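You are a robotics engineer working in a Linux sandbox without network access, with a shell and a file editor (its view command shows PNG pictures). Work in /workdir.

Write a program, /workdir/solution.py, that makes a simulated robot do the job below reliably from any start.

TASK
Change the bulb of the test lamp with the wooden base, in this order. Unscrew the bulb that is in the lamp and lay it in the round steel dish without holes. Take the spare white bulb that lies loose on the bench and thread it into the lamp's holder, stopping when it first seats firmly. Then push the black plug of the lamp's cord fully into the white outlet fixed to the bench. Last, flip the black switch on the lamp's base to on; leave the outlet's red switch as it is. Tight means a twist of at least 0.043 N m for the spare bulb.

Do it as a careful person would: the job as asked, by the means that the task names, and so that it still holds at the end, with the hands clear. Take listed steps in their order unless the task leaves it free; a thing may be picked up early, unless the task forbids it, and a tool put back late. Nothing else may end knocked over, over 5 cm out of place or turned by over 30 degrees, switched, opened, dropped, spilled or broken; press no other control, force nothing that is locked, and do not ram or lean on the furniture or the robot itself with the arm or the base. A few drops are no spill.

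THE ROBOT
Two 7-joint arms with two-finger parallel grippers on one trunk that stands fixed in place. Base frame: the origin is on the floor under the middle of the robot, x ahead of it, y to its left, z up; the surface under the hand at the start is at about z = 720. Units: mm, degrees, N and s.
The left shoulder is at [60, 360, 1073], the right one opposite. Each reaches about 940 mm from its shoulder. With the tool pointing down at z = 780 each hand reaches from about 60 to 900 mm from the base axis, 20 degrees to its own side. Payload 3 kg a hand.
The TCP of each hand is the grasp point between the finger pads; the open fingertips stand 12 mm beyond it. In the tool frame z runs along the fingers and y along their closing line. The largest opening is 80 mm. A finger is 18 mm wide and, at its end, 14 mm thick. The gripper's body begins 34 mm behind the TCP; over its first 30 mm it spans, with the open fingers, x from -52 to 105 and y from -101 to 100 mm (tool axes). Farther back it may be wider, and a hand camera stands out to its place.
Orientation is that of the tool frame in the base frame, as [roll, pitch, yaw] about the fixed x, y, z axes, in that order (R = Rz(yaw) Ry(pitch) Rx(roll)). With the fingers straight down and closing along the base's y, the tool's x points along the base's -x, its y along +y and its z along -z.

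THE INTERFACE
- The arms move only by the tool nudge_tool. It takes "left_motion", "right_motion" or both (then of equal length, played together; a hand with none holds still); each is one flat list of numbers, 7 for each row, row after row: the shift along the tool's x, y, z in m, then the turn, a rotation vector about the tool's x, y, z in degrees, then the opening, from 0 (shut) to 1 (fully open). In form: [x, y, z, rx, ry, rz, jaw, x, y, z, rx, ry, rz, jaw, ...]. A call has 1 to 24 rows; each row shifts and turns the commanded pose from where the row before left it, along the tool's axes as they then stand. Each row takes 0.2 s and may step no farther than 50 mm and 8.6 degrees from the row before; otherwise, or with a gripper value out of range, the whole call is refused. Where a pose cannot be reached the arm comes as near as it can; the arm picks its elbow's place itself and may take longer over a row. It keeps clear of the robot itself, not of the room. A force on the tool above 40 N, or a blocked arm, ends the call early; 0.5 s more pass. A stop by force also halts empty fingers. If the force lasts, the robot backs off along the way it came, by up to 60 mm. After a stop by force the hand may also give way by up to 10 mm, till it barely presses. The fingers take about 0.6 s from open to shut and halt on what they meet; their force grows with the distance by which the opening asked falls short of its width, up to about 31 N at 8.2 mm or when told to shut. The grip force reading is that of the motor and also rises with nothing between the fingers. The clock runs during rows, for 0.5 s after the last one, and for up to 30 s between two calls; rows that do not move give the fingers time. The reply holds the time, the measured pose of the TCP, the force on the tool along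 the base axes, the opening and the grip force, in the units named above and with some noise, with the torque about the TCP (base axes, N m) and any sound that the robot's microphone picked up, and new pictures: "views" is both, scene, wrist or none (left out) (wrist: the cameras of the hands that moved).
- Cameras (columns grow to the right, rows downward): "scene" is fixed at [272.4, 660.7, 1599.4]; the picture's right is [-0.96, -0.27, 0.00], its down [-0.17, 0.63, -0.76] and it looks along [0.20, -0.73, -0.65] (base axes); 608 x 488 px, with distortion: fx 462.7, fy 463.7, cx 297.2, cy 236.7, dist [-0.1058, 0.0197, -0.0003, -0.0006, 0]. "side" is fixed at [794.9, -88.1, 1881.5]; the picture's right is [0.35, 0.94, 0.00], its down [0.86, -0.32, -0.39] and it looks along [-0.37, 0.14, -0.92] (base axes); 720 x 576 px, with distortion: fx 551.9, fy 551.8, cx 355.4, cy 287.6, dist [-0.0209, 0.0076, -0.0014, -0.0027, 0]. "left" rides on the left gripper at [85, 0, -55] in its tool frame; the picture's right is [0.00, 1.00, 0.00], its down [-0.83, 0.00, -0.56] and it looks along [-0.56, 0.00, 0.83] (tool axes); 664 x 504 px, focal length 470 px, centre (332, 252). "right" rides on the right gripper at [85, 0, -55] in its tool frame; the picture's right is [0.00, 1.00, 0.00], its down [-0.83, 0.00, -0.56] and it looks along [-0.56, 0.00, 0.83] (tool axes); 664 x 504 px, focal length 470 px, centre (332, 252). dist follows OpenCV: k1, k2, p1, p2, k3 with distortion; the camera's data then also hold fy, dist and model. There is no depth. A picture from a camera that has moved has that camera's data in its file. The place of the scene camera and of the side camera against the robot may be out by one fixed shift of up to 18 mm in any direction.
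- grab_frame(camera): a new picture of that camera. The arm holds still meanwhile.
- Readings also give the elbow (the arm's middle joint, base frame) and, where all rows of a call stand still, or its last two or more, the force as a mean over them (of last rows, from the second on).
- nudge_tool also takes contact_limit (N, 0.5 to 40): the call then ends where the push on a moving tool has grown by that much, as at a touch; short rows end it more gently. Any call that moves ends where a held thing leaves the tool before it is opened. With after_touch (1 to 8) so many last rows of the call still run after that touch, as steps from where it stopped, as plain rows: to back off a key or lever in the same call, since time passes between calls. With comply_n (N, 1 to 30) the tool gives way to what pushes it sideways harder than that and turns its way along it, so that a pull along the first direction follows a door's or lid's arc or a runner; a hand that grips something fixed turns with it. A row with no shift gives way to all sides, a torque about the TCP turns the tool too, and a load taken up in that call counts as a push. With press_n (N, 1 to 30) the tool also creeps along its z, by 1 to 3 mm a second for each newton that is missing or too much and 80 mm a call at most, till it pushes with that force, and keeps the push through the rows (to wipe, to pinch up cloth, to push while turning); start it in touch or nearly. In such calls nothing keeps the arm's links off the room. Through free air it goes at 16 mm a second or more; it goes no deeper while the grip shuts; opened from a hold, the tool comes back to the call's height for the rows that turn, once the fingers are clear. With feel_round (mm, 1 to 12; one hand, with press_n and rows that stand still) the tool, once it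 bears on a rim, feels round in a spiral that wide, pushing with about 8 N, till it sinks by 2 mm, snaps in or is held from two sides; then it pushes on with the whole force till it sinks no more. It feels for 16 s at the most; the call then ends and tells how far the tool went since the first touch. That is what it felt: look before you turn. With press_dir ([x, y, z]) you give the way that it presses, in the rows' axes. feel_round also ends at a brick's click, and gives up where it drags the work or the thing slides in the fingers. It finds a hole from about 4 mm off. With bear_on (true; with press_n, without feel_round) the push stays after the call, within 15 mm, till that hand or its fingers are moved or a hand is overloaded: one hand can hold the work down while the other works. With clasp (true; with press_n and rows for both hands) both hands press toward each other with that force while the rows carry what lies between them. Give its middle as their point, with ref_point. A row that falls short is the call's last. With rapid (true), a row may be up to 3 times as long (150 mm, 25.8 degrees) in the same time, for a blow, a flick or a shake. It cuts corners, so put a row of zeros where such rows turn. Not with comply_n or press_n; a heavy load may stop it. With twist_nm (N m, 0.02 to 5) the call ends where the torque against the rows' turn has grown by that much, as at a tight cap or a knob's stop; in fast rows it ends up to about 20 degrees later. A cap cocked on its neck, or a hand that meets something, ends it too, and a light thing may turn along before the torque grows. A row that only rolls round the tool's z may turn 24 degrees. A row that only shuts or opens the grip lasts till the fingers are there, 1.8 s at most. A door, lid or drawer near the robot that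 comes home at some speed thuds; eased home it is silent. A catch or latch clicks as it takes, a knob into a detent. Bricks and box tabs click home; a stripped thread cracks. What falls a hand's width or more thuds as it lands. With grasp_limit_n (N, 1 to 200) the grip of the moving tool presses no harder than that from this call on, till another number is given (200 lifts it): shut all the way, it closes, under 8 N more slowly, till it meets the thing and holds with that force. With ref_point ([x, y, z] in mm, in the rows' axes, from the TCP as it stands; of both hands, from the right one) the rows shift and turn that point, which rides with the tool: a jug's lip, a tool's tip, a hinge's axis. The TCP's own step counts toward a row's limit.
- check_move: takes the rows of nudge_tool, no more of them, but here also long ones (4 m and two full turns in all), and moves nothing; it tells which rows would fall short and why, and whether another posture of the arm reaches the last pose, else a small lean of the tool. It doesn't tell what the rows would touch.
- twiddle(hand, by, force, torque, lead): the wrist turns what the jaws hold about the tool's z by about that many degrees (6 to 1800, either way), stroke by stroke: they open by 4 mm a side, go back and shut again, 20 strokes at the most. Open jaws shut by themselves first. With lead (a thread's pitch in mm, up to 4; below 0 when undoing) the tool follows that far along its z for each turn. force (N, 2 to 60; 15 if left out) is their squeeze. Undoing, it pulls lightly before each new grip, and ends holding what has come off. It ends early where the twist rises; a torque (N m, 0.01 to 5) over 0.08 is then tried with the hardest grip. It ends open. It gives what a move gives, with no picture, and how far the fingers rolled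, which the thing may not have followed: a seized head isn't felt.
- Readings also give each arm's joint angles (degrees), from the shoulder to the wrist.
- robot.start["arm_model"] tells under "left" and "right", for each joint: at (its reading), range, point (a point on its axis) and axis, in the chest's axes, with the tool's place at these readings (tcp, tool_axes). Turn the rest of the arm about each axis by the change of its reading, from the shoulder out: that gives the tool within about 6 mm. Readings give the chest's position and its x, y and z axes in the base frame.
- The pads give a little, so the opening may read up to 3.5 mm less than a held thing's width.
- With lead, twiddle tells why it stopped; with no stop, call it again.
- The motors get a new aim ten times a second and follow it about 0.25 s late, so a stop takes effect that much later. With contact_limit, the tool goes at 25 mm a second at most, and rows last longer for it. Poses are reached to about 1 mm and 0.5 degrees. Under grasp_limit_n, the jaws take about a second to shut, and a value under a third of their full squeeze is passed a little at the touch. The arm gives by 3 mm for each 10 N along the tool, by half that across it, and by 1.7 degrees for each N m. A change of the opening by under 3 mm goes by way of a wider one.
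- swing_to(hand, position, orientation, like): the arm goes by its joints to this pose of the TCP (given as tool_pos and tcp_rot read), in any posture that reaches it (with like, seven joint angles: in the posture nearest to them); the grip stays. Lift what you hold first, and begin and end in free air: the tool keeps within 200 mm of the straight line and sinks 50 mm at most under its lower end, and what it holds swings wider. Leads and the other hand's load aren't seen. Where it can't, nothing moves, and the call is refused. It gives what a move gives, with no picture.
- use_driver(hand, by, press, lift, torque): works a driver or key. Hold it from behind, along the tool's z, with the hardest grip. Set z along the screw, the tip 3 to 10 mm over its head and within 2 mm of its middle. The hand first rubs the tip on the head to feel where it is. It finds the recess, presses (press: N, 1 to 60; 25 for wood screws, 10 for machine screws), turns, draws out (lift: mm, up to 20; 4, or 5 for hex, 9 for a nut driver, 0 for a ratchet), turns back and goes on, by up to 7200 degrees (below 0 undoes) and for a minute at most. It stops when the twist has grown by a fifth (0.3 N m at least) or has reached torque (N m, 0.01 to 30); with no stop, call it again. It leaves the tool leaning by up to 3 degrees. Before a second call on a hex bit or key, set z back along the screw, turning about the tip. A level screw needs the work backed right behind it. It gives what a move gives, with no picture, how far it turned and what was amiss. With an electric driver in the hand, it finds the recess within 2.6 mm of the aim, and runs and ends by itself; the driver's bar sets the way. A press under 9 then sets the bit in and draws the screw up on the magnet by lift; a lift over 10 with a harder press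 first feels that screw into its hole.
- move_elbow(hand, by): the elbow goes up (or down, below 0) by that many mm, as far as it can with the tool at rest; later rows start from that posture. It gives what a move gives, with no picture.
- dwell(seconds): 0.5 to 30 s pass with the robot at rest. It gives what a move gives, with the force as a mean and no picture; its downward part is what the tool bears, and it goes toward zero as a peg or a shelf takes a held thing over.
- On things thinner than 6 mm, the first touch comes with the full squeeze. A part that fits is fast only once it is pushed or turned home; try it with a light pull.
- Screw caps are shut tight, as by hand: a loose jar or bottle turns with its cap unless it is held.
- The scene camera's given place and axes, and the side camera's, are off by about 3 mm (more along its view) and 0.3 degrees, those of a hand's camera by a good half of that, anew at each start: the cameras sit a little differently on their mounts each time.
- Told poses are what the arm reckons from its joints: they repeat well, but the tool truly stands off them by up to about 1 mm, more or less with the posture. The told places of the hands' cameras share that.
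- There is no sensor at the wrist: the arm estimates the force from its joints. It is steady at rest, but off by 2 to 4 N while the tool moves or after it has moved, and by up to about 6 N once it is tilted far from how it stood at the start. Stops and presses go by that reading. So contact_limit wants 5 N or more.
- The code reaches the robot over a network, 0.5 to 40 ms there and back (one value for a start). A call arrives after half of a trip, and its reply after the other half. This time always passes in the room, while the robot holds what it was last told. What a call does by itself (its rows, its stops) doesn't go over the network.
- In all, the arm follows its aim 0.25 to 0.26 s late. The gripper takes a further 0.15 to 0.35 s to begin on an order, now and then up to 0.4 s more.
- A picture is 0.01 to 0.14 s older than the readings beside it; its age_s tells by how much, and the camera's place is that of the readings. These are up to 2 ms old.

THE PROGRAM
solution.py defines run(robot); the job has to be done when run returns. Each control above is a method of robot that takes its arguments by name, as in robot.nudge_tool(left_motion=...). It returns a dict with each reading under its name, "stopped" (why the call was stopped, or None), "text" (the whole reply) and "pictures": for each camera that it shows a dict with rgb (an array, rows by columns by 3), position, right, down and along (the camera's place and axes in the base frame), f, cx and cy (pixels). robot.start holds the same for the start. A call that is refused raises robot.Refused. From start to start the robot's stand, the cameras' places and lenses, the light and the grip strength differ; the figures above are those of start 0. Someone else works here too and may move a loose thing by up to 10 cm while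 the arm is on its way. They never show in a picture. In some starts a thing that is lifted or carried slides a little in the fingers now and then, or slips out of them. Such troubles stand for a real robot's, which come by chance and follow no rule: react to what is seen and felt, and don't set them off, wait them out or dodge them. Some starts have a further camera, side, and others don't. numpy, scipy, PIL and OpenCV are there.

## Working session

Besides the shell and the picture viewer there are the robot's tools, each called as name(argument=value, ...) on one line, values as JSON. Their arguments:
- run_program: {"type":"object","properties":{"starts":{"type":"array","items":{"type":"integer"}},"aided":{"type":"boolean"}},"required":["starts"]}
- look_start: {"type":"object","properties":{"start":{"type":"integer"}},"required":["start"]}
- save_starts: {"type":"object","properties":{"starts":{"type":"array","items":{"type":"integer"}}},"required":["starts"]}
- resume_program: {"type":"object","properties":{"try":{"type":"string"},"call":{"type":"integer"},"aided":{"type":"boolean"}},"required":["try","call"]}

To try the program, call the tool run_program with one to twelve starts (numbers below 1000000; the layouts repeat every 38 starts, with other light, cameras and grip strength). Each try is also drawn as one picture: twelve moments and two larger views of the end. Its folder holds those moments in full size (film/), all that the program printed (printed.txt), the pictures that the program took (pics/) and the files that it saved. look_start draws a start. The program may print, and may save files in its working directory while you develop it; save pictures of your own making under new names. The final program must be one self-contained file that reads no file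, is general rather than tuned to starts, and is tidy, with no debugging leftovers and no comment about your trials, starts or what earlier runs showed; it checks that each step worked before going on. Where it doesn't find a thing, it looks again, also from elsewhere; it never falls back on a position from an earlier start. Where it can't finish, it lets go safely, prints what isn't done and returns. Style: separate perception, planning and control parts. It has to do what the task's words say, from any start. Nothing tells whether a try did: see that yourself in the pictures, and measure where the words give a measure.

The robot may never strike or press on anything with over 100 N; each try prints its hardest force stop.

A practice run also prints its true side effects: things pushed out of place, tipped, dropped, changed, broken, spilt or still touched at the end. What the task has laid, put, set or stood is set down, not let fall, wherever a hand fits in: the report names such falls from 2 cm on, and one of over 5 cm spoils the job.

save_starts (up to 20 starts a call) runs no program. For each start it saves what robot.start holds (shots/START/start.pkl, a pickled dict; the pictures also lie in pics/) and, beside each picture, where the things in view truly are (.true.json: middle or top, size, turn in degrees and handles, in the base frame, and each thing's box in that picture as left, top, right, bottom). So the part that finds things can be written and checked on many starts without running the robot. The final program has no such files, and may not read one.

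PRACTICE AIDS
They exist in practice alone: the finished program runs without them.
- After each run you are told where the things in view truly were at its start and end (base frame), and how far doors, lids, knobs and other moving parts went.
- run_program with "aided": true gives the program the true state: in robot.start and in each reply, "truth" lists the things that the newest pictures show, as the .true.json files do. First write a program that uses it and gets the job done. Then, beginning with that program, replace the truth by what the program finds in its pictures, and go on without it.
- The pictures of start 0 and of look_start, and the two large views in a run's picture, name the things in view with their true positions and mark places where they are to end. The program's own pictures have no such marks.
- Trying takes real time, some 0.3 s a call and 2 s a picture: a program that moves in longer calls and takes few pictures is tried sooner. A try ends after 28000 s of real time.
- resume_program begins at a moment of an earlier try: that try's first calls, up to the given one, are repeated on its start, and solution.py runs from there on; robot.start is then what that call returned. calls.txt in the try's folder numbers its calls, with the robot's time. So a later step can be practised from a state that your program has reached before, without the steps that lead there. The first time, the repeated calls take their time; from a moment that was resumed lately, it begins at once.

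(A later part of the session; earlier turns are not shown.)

```bash
cd /workdir/dev; cat p0_head.py p1_shapes.py p2_core.py
```

```text
"""Change the test lamp's bulb, plug the lamp in and switch it on.

The right hand does the work and looks with its own camera. The parts of this file are: geometry, the shapes of the
things, perception (finding those shapes in pictures), planning (poses that keep clear and can be reached), control
(moving the arm), and last the job that ties them together. Units are mm, degrees and N.
"""
from dataclasses import dataclass

import cv2
import numpy as np
from scipy.spatial.transform import Rotation

BENCH_Z = 720.0


# ----------------------------------------------------------------------------------------------------------------------
# Geometry
# ----------------------------------------------------------------------------------------------------------------------

UP = np.array([0.0, 0.0, 1.0])


def turn(axis, degrees):
    return Rotation.from_euler(axis, degrees, degrees=True).as_matrix()


def turn_between(a, b):
    """The smallest rotation that takes the direction a to the direction b."""
    return Rotation.align_vectors([b], [a])[0].as_matrix()


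def wrap(degrees):
    return (degrees + 180.0) % 360.0 - 180.0


def flat_distance(a, b):
    return float(np.hypot(a[0] - b[0], a[1] - b[1]))


class Pose:
    """A frame, given by its origin p and its axes (the columns of R)."""

    def __init__(self, p=(0, 0, 0), R=None):
        self.p = np.array(p, float)
        self.R = np.eye(3) if R is None else np.array(R, float)

    def __matmul__(self, other):
        return Pose(self.p + self.R @ other.p, self.R @ other.R)

    def __call__(self, points):
        return np.asarray(points, float) @ self.R.T + self.p

    def inverse(self):
        return Pose(-self.R.T @ self.p, self.R.T)

    def shifted(self, shift):
        return Pose(self.p + shift, self.R)

    def raised(self, height):
        return self.shifted(height * UP)

    def at_height(self, z):
        return self.raised(z - self.p[2])

    @property
    def heading(self):
        return float(np.degrees(np.arctan2(self.R[1, 0], self.R[0, 0])))

    @property
    def tilt(self):
        return float(np.degrees(np.arccos(np.clip(self.R[2, 2], -1, 1))))


def lathe(profile, centre=(0, 0), sides=48):
    """Vertices of a solid of revolution about z, from (radius, z) pairs."""
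    angles = np.linspace(0, 2 * np.pi, sides, endpoint=False)
    return np.array([(centre[0] + r * np.cos(a), centre[1] + r * np.sin(a), z) for r, z in profile for a in angles])


def grid(xs, ys, zs):
    return np.array([(x, y, z) for x in xs for y in ys for z in zs], float)


def rounded_box(xs, ys, zs, radius):
    """Vertices of a box between the given limits, with its edges rounded."""
    corners = grid(*[(low + radius, high - radius) for low, high in (xs, ys, zs)])
    ball = lathe([(radius * np.cos(a), radius * np.sin(a)) for a in np.linspace(-np.pi / 2, np.pi / 2, 7)], sides=12)
    return (corners[:, None] + ball).reshape(-1, 3)


# ----------------------------------------------------------------------------------------------------------------------
# Shapes
# ----------------------------------------------------------------------------------------------------------------------

@dataclass
class Part:
    """A convex piece of one tone. A shape is a list of parts, in which the later ones cover the earlier ones."""
    tone: str
    vertices: np.ndarray
    shaded_below: float = -np.inf


# Lamp: origin on the bench under the holder's axis, the switch towards -x.
HOLDER_RIM = 62.0
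LAMP = [
    Part("yellow", rounded_box((-60, 50), (-50, 50), (0, 24), 3), shaded_below=18),
    Part("white", lathe([(28, 24.2), (28, 31)])),
    Part("white", rounded_box((-57, -29), (-14, 14), (24, 31), 2)),
    Part("black", Pose((-43, 0, 32), turn("y", -12))(rounded_box((-10.8, 10.8), (-6.8, 6.8), (-0.2, 6.3), 1.5))),
    Part("white", lathe([(20, 31), (20, HOLDER_RIM - 1), (19, HOLDER_RIM)])),
    Part("hollow", lathe([(14.6, HOLDER_RIM)])),
]

# Bulb: origin in the middle of the globe, the foot towards -z.
BULB_FOOT = np.array([0.0, 0.0, -69.5])
THREAD_PITCH = 3.6
SEATED_HEIGHT, LOOSE_HEIGHT = 112.0, 117.4  # of the globe over the lamp's origin, at the two ends of the thread
LYING_TILT = 76.0
CAP = Part("steel", lathe([(12.9, -63), (12.9, -48)]))
NECK = Part("white", lathe([(13.17, -47.85), (15.92, -32.65)]))
GLOBE = Part("white", lathe([(15.92, -32.65), (27, -14.15), (30, 0), (27, 14), (16.25, 25.8), (0, 30)]))
BULB = [CAP, NECK, GLOBE]

# Plug: origin between the roots of the pins, which point along x; z is square to the flat sides.
PIN_TIPS = np.array([17.0, 0.0, 0.0])
PINS = [Part("yellow", Pose((0, y, 0), turn("y", 90))(lathe([(1.85, 0), (1.85, 15.6), (0.95, 17)], sides=24)))
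        for y in (-9.5, 9.5)]
PLUG_BODY = [
    Part("black", grid((-36.3, -28), (-8.7, 8.7), (-7.5, 7.5))),
    Part("black", np.vstack([grid((-21.5, -0.3), (-13.6, 13.6), (-7.5, 7.5)), grid([-28], (-8.7, 8.7), (-7.5, 7.5))])),
]
PLUG_SCREW = [Part("white", lathe([(2.35, 6.8)], (-14, 0), sides=24))]

# Outlet: origin on the bench under the middle between the holes, the red switch towards -y.
OUTLET_FACE = 36.0
OUTLET = [
    Part("white", rounded_box((-26, 26), (-70, 26), (0, OUTLET_FACE), 3.1)),
    Part("red", Pose((0, -51.9, 37), turn("y", 12))(rounded_box((-10.7, 10.7), (-6.8, 6.8), (-0.7, 5.8), 1.5))),
    *[Part("hollow", lathe([(2.35, OUTLET_FACE)], (0, side * 9.5), sides=24)) for side in (-1, 1)],
    *[Part("hollow", grid((-3.4, 3.4), (side * 5.9, side * 7.4), [OUTLET_FACE])) for side in (-1, 1)],
]

# Dish: origin on the bench under its middle.
DISH_FLOOR, DISH_RIM, DISH_RADIUS = 14.0, 42.0, 75.0
DISH = [Part("white", lathe([(DISH_RADIUS, DISH_RIM)]))]


def plugged_in(outlet, facing):
    """The pose of a plug that is fully in the outlet, with its z towards the outlet's -x (0) or +x (180)."""
    return outlet @ Pose((0, 0, OUTLET_FACE), turn("z", facing + 180) @ turn("y", 90))


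def spots(radii, z, sides=10):
    return lathe([(r, z) for r in radii], sides=sides)


@dataclass
class Kind:
    """How a thing looks as it rests on a level surface, for finding it without a guess.

    The patches name a colour and points of the thing that show it; the first patch is a single point.
    """
    parts: list
    rest: Pose
    patches: list
    is_round: bool = False


LAMP_KIND = Kind(LAMP[:5], Pose(), [
    ("black", [(-43, 0, 37)]),
    ("black", grid((-48, -38), (-3, 3), [37])),
    ("pale", grid((-52, -43, -34), (-11, 11), [31])),
    ("yellow", grid((-50, -25, 0, 20, 40), (-41, -33, 33, 41), [24])),
    ("not yellow", grid((-50, -25, 0, 20, 40), (-64, 64), [24])),
])
OUTLET_KIND = Kind(OUTLET, Pose(), [
    ("red", [(0, -52, 42)]),
    ("red", grid((-6, 6), (-55, -49), [42])),
    ("white", grid((-19, 19), (-62, -40, -15, 0, 18), [OUTLET_FACE])),
    ("not white", grid((-15, 15), (-90, 46), [OUTLET_FACE])),
])
DISH_KIND = Kind(DISH, Pose(), [
    ("pale", [(0, 0, DISH_RIM)]),
    ("smooth", spots((15, 30), DISH_FLOOR)),
    ("pale", spots((15, 30), DISH_FLOOR)),
    ("grey", spots((62, 71), DISH_RIM, 16)),
    ("not grey", spots((79, 85), DISH_RIM, 16)),
], is_round=True)
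STANDING_BULB = Kind([NECK, GLOBE], Pose(-BULB_FOOT), [
    ("white", [(0, 0, 0)]),
    ("white", spots((14, 26), 0)),
    ("not white", spots([38], 0, 16)),
], is_round=True)
LYING_BULB = Kind([NECK, GLOBE], Pose((0, 0, 28.5), turn("y", LYING_TILT)), [
    ("white", [(0, 0, 0)]),
    ("white", grid([0], (-25, 0, 25), (-8, 8))),
    ("white", grid([0], (-9, 9), (-36, -43))),
    ("not white", [(0, -36, 0), (0, 36, 0), (0, -26, 26), (0, 26, 26), (0, 0, 37), (0, -24, -40), (0, 24, -40)]),
])
UPTURNED_BULB = Kind([GLOBE], Pose((0, 0, 29), turn("y", 180)), STANDING_BULB.patches, is_round=True)
PLUG_KIND = Kind(PINS + PLUG_BODY, Pose((0, 0, 7.5)), [
    ("black", [(-22, 0, 7)]),
    ("black", np.vstack([grid((-4, -11, -18), (-9, 9), [7]), grid([-32], (-4, 4), [7])])),
    ("not black", np.vstack([grid((-5, -20, -33), (-21, 21), [7]), grid([7], (-10, 0, 10), [7])])),
    ("near yellow", grid((5, 9, 13), (-9.5, 9.5), [0])),
])


@dataclass
class Thing:
    kind: Kind
    pose: Pose


# ----------------------------------------------------------------------------------------------------------------------
# Perception
# ----------------------------------------------------------------------------------------------------------------------

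# For each tone, the mix of red, green and blue that falls most when passing out of a part of that tone.
EDGE_MIX = {
    "white": (0.0, 0.3, 0.7),
    "hollow": (0.0, -0.3, -0.7),
    "black": (-1.0, -0.3, 0.0),
    "yellow": (0.0, 2.0, -2.0),
    "steel": (-1.3, 0.0, 1.3),
    "red": (1.0, -1.0, 0.0),
}
LEAST_EDGE = 0.012


class View:
    """A white-balanced picture, with the poses of the camera and of the tool when it was taken."""

    def __init__(self, image, camera, focal, centre, tool, gap):
        self.image, self.camera, self.focal, self.centre, self.tool = image, camera, focal, centre, tool
        self._mixes = {}
        self.blind = np.zeros(image.shape[:2], np.uint8)
        for side in (-1, 1):
            finger = grid((-13, 13), (side * (gap / 2 + 2), side * (gap / 2 + 22)), (-30, 15))
            self.blind |= self.cover(self.outline(tool(finger))[0], 0)

    def project(self, points):
        local = self.camera.inverse()(points)
        return local[..., :2] / np.maximum(local[..., 2:], 1.0) * self.focal + self.centre

    def at_height(self, pixels, z):
        """Where the lines of sight through these pixels cross the level z."""
        rays = np.c_[(pixels - self.centre) / self.focal, np.ones(len(pixels))] @ self.camera.R.T
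        return self.camera.p + rays * (z - self.camera.p[2]) / np.minimum(rays[:, 2:], -1e-3)

    def lookup(self, layer, pixels, outside):
        """The values of a picture-sized layer at these pixels."""
        cols, rows = np.moveaxis(np.rint(pixels).astype(int), -1, 0)
        inside = (cols >= 3) & (cols < layer.shape[1] - 3) & (rows >= 3) & (rows < layer.shape[0] - 3)
        return np.where(inside, layer[rows * inside, cols * inside], outside)

    def outline(self, vertices):
        """Points along the outline of a convex solid: their pixels, outward normals and places in space."""
        pixels = self.project(vertices)
        ring = cv2.convexHull(pixels.astype(np.float32), returnPoints=False).ravel()
        ring = np.append(ring, ring[0])
        sides = np.diff(pixels[ring], axis=0)
        lengths = np.linalg.norm(sides, axis=1) + 1e-9
        way = np.r_[0, np.cumsum(lengths)]
        stations = np.linspace(0, way[-1], int(np.clip(way[-1] / 2.5, 8, 300)), endpoint=False)
        places = np.stack([np.interp(stations, way, vertices[ring, k]) for k in range(3)], axis=1)
        along = (sides / lengths[:, None])[np.searchsorted(way, stations, "right") - 1]
        return self.project(places), np.c_[along[:, 1], -along[:, 0]], places

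    def cover(self, outline, margin):
        """A mask of what lies inside an outline or within so many pixels of it."""
        mask = np.zeros(self.image.shape[:2], np.uint8)
        polygon = np.rint(np.clip(outline, -5000, 5000)).astype(np.int32)
        cv2.fillPoly(mask, [polygon], 1)
        return cv2.polylines(mask, [polygon], True, 1, 2 * margin + 1)

    def edges(self, tone, pixels, normals, reach):
        """How far along each normal the edge of a part of that tone lies, and how strong it is."""
        if tone not in self._mixes:
            self._mixes[tone] = cv2.GaussianBlur(self.image @ np.float32(EDGE_MIX[tone]), (0, 0), 0.8)
        steps = np.arange(-reach - 1, reach + 1.1, 0.5)
        spots = (pixels[:, None] + normals[:, None] * steps[:, None]).astype(np.float32)
        profile = cv2.remap(self._mixes[tone], spots, None, cv2.INTER_LINEAR, borderMode=cv2.BORDER_REPLICATE)
        fall = profile[:, :-2] - profile[:, 2:]
        before, middle, after = fall[:, :-2], fall[:, 1:-1], fall[:, 2:]
        steps = steps[2:-2]
        peaks = middle * ((middle >= before) & (middle > after))
        best = np.argmax(peaks * np.exp(-0.7 * (steps / reach) ** 2), axis=1)
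        before, peak, after = (values[np.arange(len(best)), best] for values in (before, peaks, after))
        fine = 0.25 * (after - before) / np.maximum(2 * peak - before - after, 1e-6)
        return steps[best] + np.clip(fine, -0.25, 0.25), peak


def visible_outlines(view, parts, pose, in_front):
    """For each part, the stretch of its outline that nothing hides and that stands out from what is behind it."""
    outlines = [view.outline(pose(part.vertices)) for part in parts]
    covers = [view.cover(outline[0], 2) for outline in outlines]
    blind = view.blind
    for vertices in in_front:
        blind = blind | view.cover(view.outline(vertices)[0], 4)
    for i, (part, (pixels, normals, places)) in enumerate(zip(parts, outlines)):
        hidden = view.lookup(blind, pixels, 1)
        for j, other in enumerate(parts):
            if j > i or (j < i and other.tone == part.tone):
                hidden = hidden | view.lookup(covers[j], pixels, 1)
        shown = (hidden == 0) & (pose.inverse()(places)[:, 2] > part.shaded_below)
        if shown.any():
            yield part, pixels[shown], normals[shown], places[shown]


def fit(view, parts, guess, play, reach=10, in_front=(), axes=np.eye(3)):
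    """Move a shape until its outlines lie on the edges in the picture.

    play tells how far the guess may be off: shifts along, then turns about the three axes. Returns the pose and
    the share of the outline that found its edge.
    """
    pose, support = guess, 0.0
    scaled = np.kron(np.eye(2), axes) / np.r_[play[:3], np.radians(play[3:])]
    stiffness = scaled @ scaled.T
    for width in [w for w in (30, 20, 14, 10, 7, 5, 4, 3) if w <= reach] + [2, 2, 2]:
        slopes, offsets, strengths = [], [], []
        for part, pixels, normals, places in visible_outlines(view, parts, pose, in_front):
            offset, strength = view.edges(part.tone, pixels, normals, width)
            local = view.camera.inverse()(places)
            slope = np.c_[normals, -(normals * local[:, :2]).sum(axis=1) / local[:, 2]]
            slope = (slope * view.focal / local[:, 2:]) @ view.camera.R.T
            slopes.append(np.c_[slope, np.cross(places - pose.p, slope)])
            offsets.append(offset)
            strengths.append(strength)
        if sum(map(len, offsets)) < 20:
            return guess, 0.0
        slopes, offsets, strengths = map(np.concatenate, (slopes, offsets, strengths))
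        trust = np.clip(strengths / LEAST_EDGE - 0.7, 0, 3) / 3
        gone = np.r_[pose.p - guess.p, Rotation.from_matrix(pose.R @ guess.R.T).as_rotvec()]
        step = np.zeros(6)
        for scale in np.geomspace(width / 2, width / 4, 4):
            weighted = slopes.T * trust / (1 + ((offsets - slopes @ step) / scale) ** 2)
            step = np.linalg.solve(weighted @ slopes + stiffness, weighted @ offsets - stiffness @ gone)
        pose = Pose(pose.p + step[:3], Rotation.from_rotvec(step[3:]).as_matrix() @ pose.R)
        support = float(np.mean((np.abs(offsets - slopes @ step) < 1.3) & (strengths > LEAST_EDGE)))
    return pose, support
```

```bash
cd /workdir/dev; cat p3_find.py p4_plan.py
```

```text
def ramp(values, low, high):
    return np.clip((values - low) / (high - low), 0, 1)


def colour_layers(view):
    """For each colour name, how well each pixel fits it, from 0 to 1."""
    image = cv2.GaussianBlur(view.image, (0, 0), 1.0) + 0.01
    red, green, blue = cv2.split(image)
    light = image.mean(axis=2)
    light /= np.median(light)
    grey = ramp(1 - image.min(axis=2) / image.max(axis=2), 0.28, 0.15)
    hue = (green - blue) / np.maximum(red - blue, 0.02)
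    grain = cv2.blur(np.abs(light - cv2.blur(light, (7, 7))), (7, 7)) / light
    layers = {
        "grey": grey,
        "pale": grey * ramp(light, 0.85, 1.15),
        "white": grey * ramp(light, 1.1, 1.5),
        "black": grey * ramp(light, 0.95, 0.7),
        "yellow": ramp((green - blue) / red, 0.18, 0.24) * ramp(hue, 0.42, 0.48),
        "red": ramp((red - green) / red, 0.42, 0.55),
        "smooth": ramp(grain, 0.04, 0.015),
    }
    layers["near yellow"] = cv2.dilate(layers["yellow"], np.ones((5, 5), np.uint8))
    layers.update({"not " + name: 1 - layer for name, layer in list(layers.items())})
    return layers


def resting_play(kind):
    return 6, 6, 1, 0.1, 0.1, 0.01 if kind.is_round else 10


def search(view, kind, level=BENCH_Z, in_front=()):
    """What may be things of a kind resting on that level in the picture, as pairs of quality and thing."""
    layers = colour_layers(view)
    colour, anchor = kind.patches[0]
    anchor = kind.rest(anchor[0])
    stride = max(2, round(2.5 * view.focal / (view.camera.p[2] - level)))
    seeds = np.argwhere(((layers[colour] > 0.5) & (view.blind == 0))[::stride, ::stride])[:, ::-1] * stride
    places = view.at_height(seeds, level + anchor[2])
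    candidates = []
    for heading in [0] if kind.is_round else range(0, 360, 10):
        R = turn("z", heading)
        origins, scores = places - R @ anchor, np.ones(len(places))
        for colour, points in kind.patches[1:]:
            pixels = view.project(origins[:, None] + kind.rest(points) @ R.T)
            scores = scores * view.lookup(layers[colour], pixels, 0.3).mean(axis=1)
            origins, scores = origins[scores > 0.2], scores[scores > 0.2]
        candidates += [(scores[i], Pose(origins[i], R) @ kind.rest) for i in np.argsort(-scores)[:600]]
    candidates.sort(key=lambda candidate: -candidate[0])
    found = []
    for _ in range(5):
        if not candidates:
            break
        score, guess = candidates[0]
        candidates = [c for c in candidates if flat_distance(c[1].p, guess.p) > 35]
        pose, support = fit(view, kind.parts, guess, resting_play(kind), 3 * stride, in_front)
        found.append((support * np.sqrt(score), Thing(kind, pose)))
    return found


def recognise(view, name, known, in_front=(), expected=None):
    """Search the picture for the thing of that name; a poorer likeness will do where it is expected."""
    def lines_up(thing, other, height, room):
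        if other is None:
            return False
        place = other.pose.p + height * UP
        return flat_distance(view.at_height(view.project([thing.pose.p]), place[2])[0], place) < room

    if name.endswith("bulb"):
        lookalikes = [("lamp", SEATED_HEIGHT, 25), ("outlet", OUTLET_FACE, 30), ("dish", DISH_RIM, 65),
                      ("spare bulb", 0, 35)]
        hits = [(quality, thing)
                for kind in (STANDING_BULB, LYING_BULB, UPTURNED_BULB) for quality, thing in search(view, kind)
                if not any(lines_up(thing, known.get(other), *zone) for other, *zone in lookalikes if other != name)]
    elif name == "plug":
        hits = [(quality * (0.6 if lines_up(thing, known.get("lamp"), 24, 80) else 1), thing)
                for level in (0, 18, OUTLET_FACE) for quality, thing in search(view, PLUG_KIND, BENCH_Z + level)]
    else:
        hits = search(view, {"lamp": LAMP_KIND, "outlet": OUTLET_KIND, "dish": DISH_KIND}[name], in_front=in_front)
    quality, thing = max(hits, key=lambda hit: hit[0], default=(0, None))
    return thing if quality > 0.5 or (quality > 0.2 and lines_up(thing, expected, 0, 20)) else None


def best_fit(fits, least):
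    """The pose of the first fit that is convincing, else of the best one with the least support asked, else None."""
    best = None
    for pose, support in fits:
        if support > 0.85:
            return pose
        if support > least:
            best, least = pose, support
    return best


def solids(parts, pose):
    return [pose(part.vertices) for part in parts]


def follow(view, thing, in_front=()):
    """The thing as the picture shows it, if it is still about where it was; else None."""
    kind = thing.kind
    pose = best_fit((fit(view, kind.parts, thing.pose, resting_play(kind), reach, in_front) for reach in (7, 20)), 0.68)
    return pose and Thing(kind, pose)


def follow_lamp(view, lamp, bulb=None, turned=0.0):
    """The lamp's pose, seen past a bulb (by default one in its holder), if it has turned by up to that much."""
    in_front = solids(BULB, bulb or lamp.raised(LOOSE_HEIGHT))
    guesses = [lamp @ Pose(R=turn("z", angle)) for angle in np.linspace(0, turned, 1 + int(abs(turned) // 6))]
    return best_fit((fit(view, LAMP, guess, (5, 5, 5, 0.03, 0.03, 10), reach, in_front)
                     for guess in guesses for reach in (7, 20)), 0.72)


def bulb_in_holder(view, lamp):
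    """The pose of a bulb that stands in the lamp's holder, or None."""
    guess = Pose(lamp.p).raised(SEATED_HEIGHT + 3)
    pose, support = fit(view, [GLOBE], guess, (1, 1, 5, 0.3, 0.3, 0.01), 20, solids([NECK], guess))
    in_place = flat_distance(pose.p, lamp.p) < 8 and -3 < pose.p[2] - lamp.p[2] - SEATED_HEIGHT < 12
    return pose if support > 0.5 and in_place else None


def bulb_in_dish(view, dish):
    """The bulb that lies in the dish, or None."""
    guesses = [Pose(dish.p, turn("z", heading)) @ Pose((along, aside, DISH_FLOOR)) @ LYING_BULB.rest
               for heading in (0, 180, 45, -45, 90, -90, 135, -135)
               for along, aside in ((18, 0), (15, 15), (15, -15), (30, 0))]
    fits = (fit(view, LYING_BULB.parts, guess, (10, 10, 2, 1, 1, 20), 30) for guess in guesses)
    pose = best_fit((result for result in fits if flat_distance(result[0].p, dish.p) < DISH_RADIUS - 25), 0.6)
    return pose and Thing(LYING_BULB, pose)


def held_bulb(view, grip):
    """The pose of the bulb in the fingers, from the pose in the tool that it last had; or None."""
    guesses = [view.tool @ Pose(R=turn("y", swing)) @ grip for swing in (0, 12, -12)]
    return best_fit((fit(view, [NECK, GLOBE], guess, (5, 5, 5, 8, 8, 0.01), reach, axes=guess.R)
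                     for guess in guesses for reach in (7, 30)), 0.7)


def held_plug(view, grip):
    """The pose of the plug in the fingers, from the pose in the tool that it last had; or None."""
    def fit_pins(slide, swing, marks):
        guess = view.tool @ Pose(R=turn("y", swing)) @ grip @ Pose((slide, 0, 0))
        rough, _ = fit(view, PINS + PLUG_BODY + marks, guess, (5, 2, 5, 0.3, 8, 2), 20, axes=guess.R)
        roots = [rough(grid((-8, -0.5), (-14, 14), (-7, 7)))]
        return fit(view, PINS + marks, rough, (3, 3, 3, 0.3, 5, 1), 3, roots, rough.R)

    slips = (0, 0), (5, 0), (-5, 0), (10, 0), (0, 20), (0, -20), (6, 20), (6, -20)
    return best_fit((fit_pins(*slip, marks) for marks in (PLUG_SCREW, []) for slip in slips), 0.7)


def plug_gap(view, outlet):
    """How far a plug that stands in the outlet is from its face; None if there is no such plug."""
    home = plugged_in(outlet, 0)
    pose = best_fit((fit(view, PLUG_BODY + PLUG_SCREW, home.raised(gap), (0.05, 1, 5, 1, 0.1, 0.1), 14)
                     for gap in (0, 5, 10, 15)), 0.45)
    return pose and pose.p[2] - home.p[2]


def is_lit(view, lamp):
    """Whether the lamp's bulb glows: it is then bright all over, with no shading."""
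    pixels = view.project(lamp(grid((-12, 0, 12), (-12, 0, 12), SEATED_HEIGHT + np.array([-12, 0, 12]))))
    darker, lighter = np.percentile(view.lookup(view.image.mean(axis=2), pixels, 0), [15, 85])
    return darker > max(0.88 * lighter, 1.5 * np.median(view.image))


def bare_spots(view):
    """Places where the picture shows a hand's width of empty bench."""
    layers = colour_layers(view)
    taken = np.maximum.reduce([layers["grey"], layers["yellow"], layers["red"], view.blind])
    places = grid(np.arange(250, 800, 20), np.arange(-500, 400, 20), [BENCH_Z])
    around = view.project(places[:, None] + spots((8, 16, 24, 32, 40), 0, 24))
    return places[(view.lookup(taken, around, 1) > 0.5).sum(axis=1) < 2]


class Eye:
    """The camera on an arm's hand."""

    def __init__(self, robot, arm):
        self.robot, self.arm = robot, arm
        picture = robot.start["pictures"][arm.side]
        axes = np.array([picture["right"], picture["down"], picture["along"]]).T
        self.mount = arm.pose.inverse() @ Pose(picture["position"], Rotation.from_matrix(axes).as_matrix())
        self.white = None

    @staticmethod
    def _white_point(rgb):
        colours = cv2.blur(rgb, (5, 5)).reshape(-1, 3)
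        paleness = colours.min(axis=1)
        low, high = np.percentile(paleness, [95, 99])
        white = np.median(colours[(paleness >= low) & (paleness <= high)], axis=0)
        return np.float32(255 * white / white.mean())

    def look(self):
        picture = self.robot.grab_frame(camera=self.arm.side)["pictures"][self.arm.side]
        rgb, tool = np.float32(picture["rgb"]), self.arm.pose
        if self.white is None:
            self.white = self._white_point(rgb)
        centre = np.array([picture["cx"], picture["cy"]]) - 0.5
        return View(rgb / self.white, tool @ self.mount, picture["f"], centre, tool, self.arm.gap)

    def calibrate(self, views, places):
        """Correct the camera's mount, from where one point of the bench seems to be from several sides."""
        system = np.vstack([np.c_[np.eye(3)[:, :2], -view.camera.R] for view in views])
        seen = np.concatenate([place - BENCH_Z * UP for place in places])
        solution = np.linalg.lstsq(system, seen, rcond=None)[0]
        agrees = np.abs(system @ solution - seen).max() < 1.5
        if agrees:
            self.mount = self.mount @ Pose(solution[2:])
        return agrees
# ----------------------------------------------------------------------------------------------------------------------
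# Planning
# ----------------------------------------------------------------------------------------------------------------------

def hand(place, yaw=0.0, pitch=0.0):
    """A tool pose. At yaw 0 the camera is on the robot's side; a pitch above 0 lifts the camera's side."""
    return Pose(place, turn("z", yaw) @ turn("y", 180 + pitch))


def wrist_yaw(pose):
    """The yaw of a tool pose, within the one full turn that the wrist has."""
    return (pose.heading + 180 + 110) % 360 - 110


def waypoints(start, goal, step, angle):
    """Poses along the straight way to the goal, turning the way round that the wrist allows."""
    yaws = wrist_yaw(start), wrist_yaw(goal)
    leaning = turn("z", -yaws[0]) @ start.R
    lean = Rotation.from_matrix(leaning.T @ turn("z", -yaws[1]) @ goal.R).as_rotvec()
    swing = np.hypot(yaws[1] - yaws[0], np.degrees(np.linalg.norm(lean)))
    count = int(max(np.linalg.norm(goal.p - start.p) / step, swing / angle)) + 1
    return [Pose(start.p + (goal.p - start.p) * t,
                 turn("z", np.interp(t, (0, 1), yaws)) @ leaning @ Rotation.from_rotvec(lean * t).as_matrix())
            for t in np.linspace(0, 1, count + 1)[1:]]


OUT_OF_THE_WAY = hand((380, 420, 1300))
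READY = hand((480, -150, BENCH_Z + 220))
OVERLOOKS = [hand((x, y, BENCH_Z + z), 0, pitch) for x, y, z, pitch in (
    (510, -100, 510, 30), (480, 70, 420, 20), (540, -320, 500, 20), (640, -100, 450, 10), (420, -200, 330, 30),
    (420, 50, 330, 30), (620, 50, 300, 15), (620, -250, 300, 15))]
STROKE_YAWS = (-35.0, 175.0)
PLUG_GRIP_HEIGHT = 16.5
HAND_BODY = np.vstack([
    grid((-22, 0, 22), np.linspace(-100, 100, 21), [-36]),
    grid((-32, 32), np.linspace(-102, 102, 21), (-60, -80, -100)),
    grid((-52, -40), (-15, 0, 15), (-44, -62, -80)),
    *[grid([x], (-15, 0, 15), [z]) for x, z in ((45, -63), (62, -63), (78, -63), (100, -47), (113, -63), (90, -80))],
    lathe([(48, z) for z in range(-110, -230, -20)], sides=20),
])


def hand_points(gap):
    """Points on the outside of the hand, in the tool's frame. The very fingertips may come close to things."""
    across = gap / 2 + np.array([0, 7, 14])
    return np.vstack([HAND_BODY, grid((-9, 0, 9), np.r_[across, -across], (7, -4, -14, -24))])


class Relief:
    """A height map of things on the bench, grown by a margin."""
    CELL, CORNER, SIZE = 2.0, np.array([0.0, -800.0]), (800, 600)

    def __init__(self, things, margin):
        self.heights = np.full(self.SIZE, BENCH_Z, np.float32)
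        pieces = [piece for thing in things for piece in solids(thing.kind.parts, thing.pose)]
        for piece in sorted(pieces, key=lambda piece: piece[:, 2].max()):
            footprint, top = cv2.convexHull(self._cells(piece)), float(piece[:, 2].max() + margin)
            cv2.fillConvexPoly(self.heights, footprint, top)
            cv2.polylines(self.heights, [footprint], True, top, int(2 * margin / self.CELL) + 1)

    def _cells(self, points):
        return np.rint((points[:, :2] - self.CORNER) / self.CELL).astype(np.int32)

    def is_clear(self, poses, points):
        places = np.vstack([pose(points) for pose in poses])
        cols, rows = np.clip(self._cells(places), 0, np.array(self.SIZE[::-1]) - 1).T
        return bool(np.all(places[:, 2] > self.heights[rows, cols]))

    def route(self, start, goal, points):
        """The corners of a way to the goal: straight if that is clear, else up, across and down."""
        if self.is_clear(waypoints(start, goal, 10, 5), points):
            return [goal]
        z = max(start.p[2], goal.p[2])
        while not self.is_clear(waypoints(start.at_height(z), goal.at_height(z), 10, 5), points):
            z += 10
        return [start.at_height(z), goal.at_height(z), goal]


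def backed_off(pose, distance):
    return pose @ Pose((0, 0, -distance))


def viewpoints(target, distance, mount):
    """Tool poses from which the camera has the target in the middle of its picture."""
    for pitch in (25, 10, 0, -15):
        R = hand(target, 0, pitch).R
        yield Pose(target - R @ mount((0, 0, distance)), R)


def are_alike(a, b):
    return np.linalg.norm(a.p - b.p) < 10 and Rotation.from_matrix(a.R.T @ b.R).magnitude() < np.radians(20)


def open_spots(bare, things):
    """The best of the bare places: those near the middle of the hand's range that have room round them."""
    corners = np.vstack([piece for thing in things for piece in solids(thing.kind.parts, thing.pose)])

    def drawback(spot):
        room = np.linalg.norm((corners - spot)[:, :2], axis=1).min()
        return flat_distance(spot, READY.p) - 3 * min(room, 110)

    return sorted(bare, key=drawback)[:40]


def bulb_grips(bulb, tilt):
    """Grips on the globe, first those in which an upright hand would give the bulb most nearly that tilt."""
    yaws = sorted(range(-90, 240, 15), key=lambda yaw: abs(yaw - (0 if tilt else 45)))
    rated = []
    for shallow, pitch, yaw in grid((1, 8), (0, -15, 15, -30, 30, -45, 45), yaws):
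        grip = backed_off(hand(bulb.p, yaw, pitch), max(shallow, abs(pitch) / 15))
        slant, askew = 180 - (grip.inverse() @ bulb).tilt, abs(grip.R[:, 1] @ bulb.R[:, 2])
        if slant < 140 and askew < 0.6:
            rated.append((round((abs(slant - tilt) + 100 * askew) / 5), grip))
    return [grip for _, grip in sorted(rated, key=lambda pair: pair[0])]


def bulb_set_downs(grip, place, tilt):
    """Tool poses that put the held bulb over a level place with that tilt; last those that point far outwards."""
    height = max(-BULB_FOOT[2] * np.cos(np.radians(tilt)), LYING_BULB.rest.p[2])
    poses = []
    for yaw in (0, 30, -30, 60, 90, 120, 150, 180):
        axis = hand(place, yaw).R @ grip.R[:, 2]
        wanted = turn("yz", (tilt, np.degrees(np.arctan2(axis[1], axis[0])))) @ UP
        R = turn_between(axis, wanted) @ hand(place, yaw).R
        poses.append(Pose(place + np.r_[18 * wanted[:2], height] - R @ grip.p, R))
    return sorted(poses, key=lambda pose: pose.R[0, 2] > 0.2)


def plug_grip(plug, pitch=45.0, yaw=180.0, place=(-16.5, 0, 0)):
    """A grip across the straight sides of a lying plug; by default the fingers slant towards the pins."""
    level = plug.p[2] - PLUG_KIND.rest.p[2]
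    z = (level if level > BENCH_Z + 5 else BENCH_Z) + PLUG_GRIP_HEIGHT
    return hand(plug(place), plug.heading + yaw, pitch).at_height(z)


def steep_plug_grips(plug):
    """Grips on a plug, or on the root of its cord, where it leans on something or lies close to it."""
    holds = (-14, 0), (-7, 0), (-30, 0), (-10, 20), (-10, -20), (-30, 30), (-30, -30), (-50, 0), (-60, 30), (-60, -30)
    return [plug_grip(plug.raised(-deeper), pitch, yaw + skew, (along, aside, 0))
            for along, skew in holds for aside in (0, 6, -6)
            for pitch in (0, 15, -15, 30, -30) for yaw in (180, 0) for deeper in (12, 0)]


def switch_presses(lamp):
    """Tool poses that put one open fingertip on the raised end of the lamp's rocker."""
    for side, skew in ((1, 0), (-1, 0), (1, 20), (-1, -20)):
        R = hand(lamp.p, lamp.heading + skew, -40).R
        yield Pose(lamp((-37, 0, 38)) - R @ (9, side * 47, 12), R)
```

```bash
cd /workdir/dev; cat p5_control.py
```

```text
# ----------------------------------------------------------------------------------------------------------------------
# Control
# ----------------------------------------------------------------------------------------------------------------------

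class Trouble(Exception):
    """A step did not work."""


class Arm:
    FULL_GAP = 80.0
    STILL = np.zeros(6)

    def __init__(self, robot, side):
        self.robot, self.side, self.reading = robot, side, robot.start
        self.opening = 1.0
        self.held_width = None

    @property
    def pose(self):
        return Pose(self.reading[self.side + "_tool_pos"], turn("xyz", self.reading[self.side + "_tcp_rot"]))

    @property
    def gap(self):
        return self.reading[self.side + "_finger_gap"]

    @property
    def holds(self):
        return self.held_width is not None and self.gap > 0.6 * self.held_width

    def _rows(self, goals, step, angle):
        poses = [self.pose]
        for goal in goals:
            poses += waypoints(poses[-1], goal, step, angle)
        steps = [a.inverse() @ b for a, b in zip(poses, poses[1:])]
        return [np.r_[s.p / 1000, Rotation.from_matrix(s.R).as_rotvec(degrees=True)] for s in steps]

    def _motion(self, rows):
        return {self.side + "_motion": [float(value) for row in rows for value in (*row, self.opening)]}

    def _play(self, rows, **options):
        """Run the rows, and tell whether all of them ran."""
        for first in range(0, len(rows), 24):
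            self.reading = self.robot.nudge_tool(**self._motion(rows[first:first + 24]), **options)
            if self.held_width is not None and not self.holds:
                raise Trouble("what the hand held has slipped out")
            if self.reading["stopped"]:
                return False
        return True

    def reaches(self, goals):
        reply = self.robot.check_move(**self._motion(self._rows(goals, 400, 60)))
        return "fall short" not in reply["text"]

    def move(self, *goals, step=35):
        if not self._play(self._rows(goals, step, 7.5)):
            self.wait()
            raise Trouble("the arm was stopped on its way")

    def regain_posture(self):
        """Take, at the present pose, the posture that is nearest to the one the arm began in."""
        self.reading = self.robot.swing_to(
            hand=self.side, position=list(self.reading[self.side + "_tool_pos"]),
            orientation=list(self.reading[self.side + "_tcp_rot"]),
            like=list(self.robot.start[self.side + "_joint angles"]))

    def wait(self):
        self._play([self.STILL] * 3)

    def touch(self, goal, force):
        """Move gently towards the goal, and tell whether the force stopped it."""
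        return not self._play(self._rows([goal], 2, 4), contact_limit=force)

    def lean(self, goal, force):
        """Like touch, but a stop counts only once it has come twice at the same place."""
        last = None
        while self.touch(goal, force):
            if last is not None and np.linalg.norm(goal.p - last) - np.linalg.norm(goal.p - self.pose.p) < 1.0:
                return True
            last = self.pose.p
        return False

    def ease_to(self, goal, slack=3):
        if self.lean(goal, 8) and np.linalg.norm(goal.p - self.pose.p) > slack:
            raise Trouble("something is in the hand's way")

    def roll(self, angles, rate, feed=0.0, **options):
        """Turn about the tool's z by each angle in turn, advancing by feed for each full turn."""
        rows = []
        for angle in angles:
            count = int(abs(angle) / rate) + 1
            rows += [np.array([0, 0, feed * angle / 360 / 1000, 0, 0, angle]) / count] * count
        settle = [self.STILL] * 3 if "press_n" in options else []
        if not self._play(settle + rows, **options):
            raise Trouble("the hand was stopped while turning")

    def press_down(self, force):
        self._play([self.STILL] * 10, press_n=force, press_dir=[float(v) for v in -self.pose.R[2]])

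    def close(self, force, widths):
        """Shut the fingers on a thing whose width lies between the two given."""
        self.opening = 0.0
        self._play([self.STILL], grasp_limit_n=force)
        if self.gap > widths[1]:
            self.wait()
        if not widths[0] < self.gap < widths[1]:
            raise Trouble(f"the grip went amiss, with the fingers {self.gap:.0f} mm apart")
        self.held_width = self.gap

    def open(self, gap=FULL_GAP):
        self.opening, self.held_width = min(gap / self.FULL_GAP, 1.0), None
        for _ in range(3):
            if abs(self.gap - self.opening * self.FULL_GAP) > 2:
                self._play([self.STILL])
```

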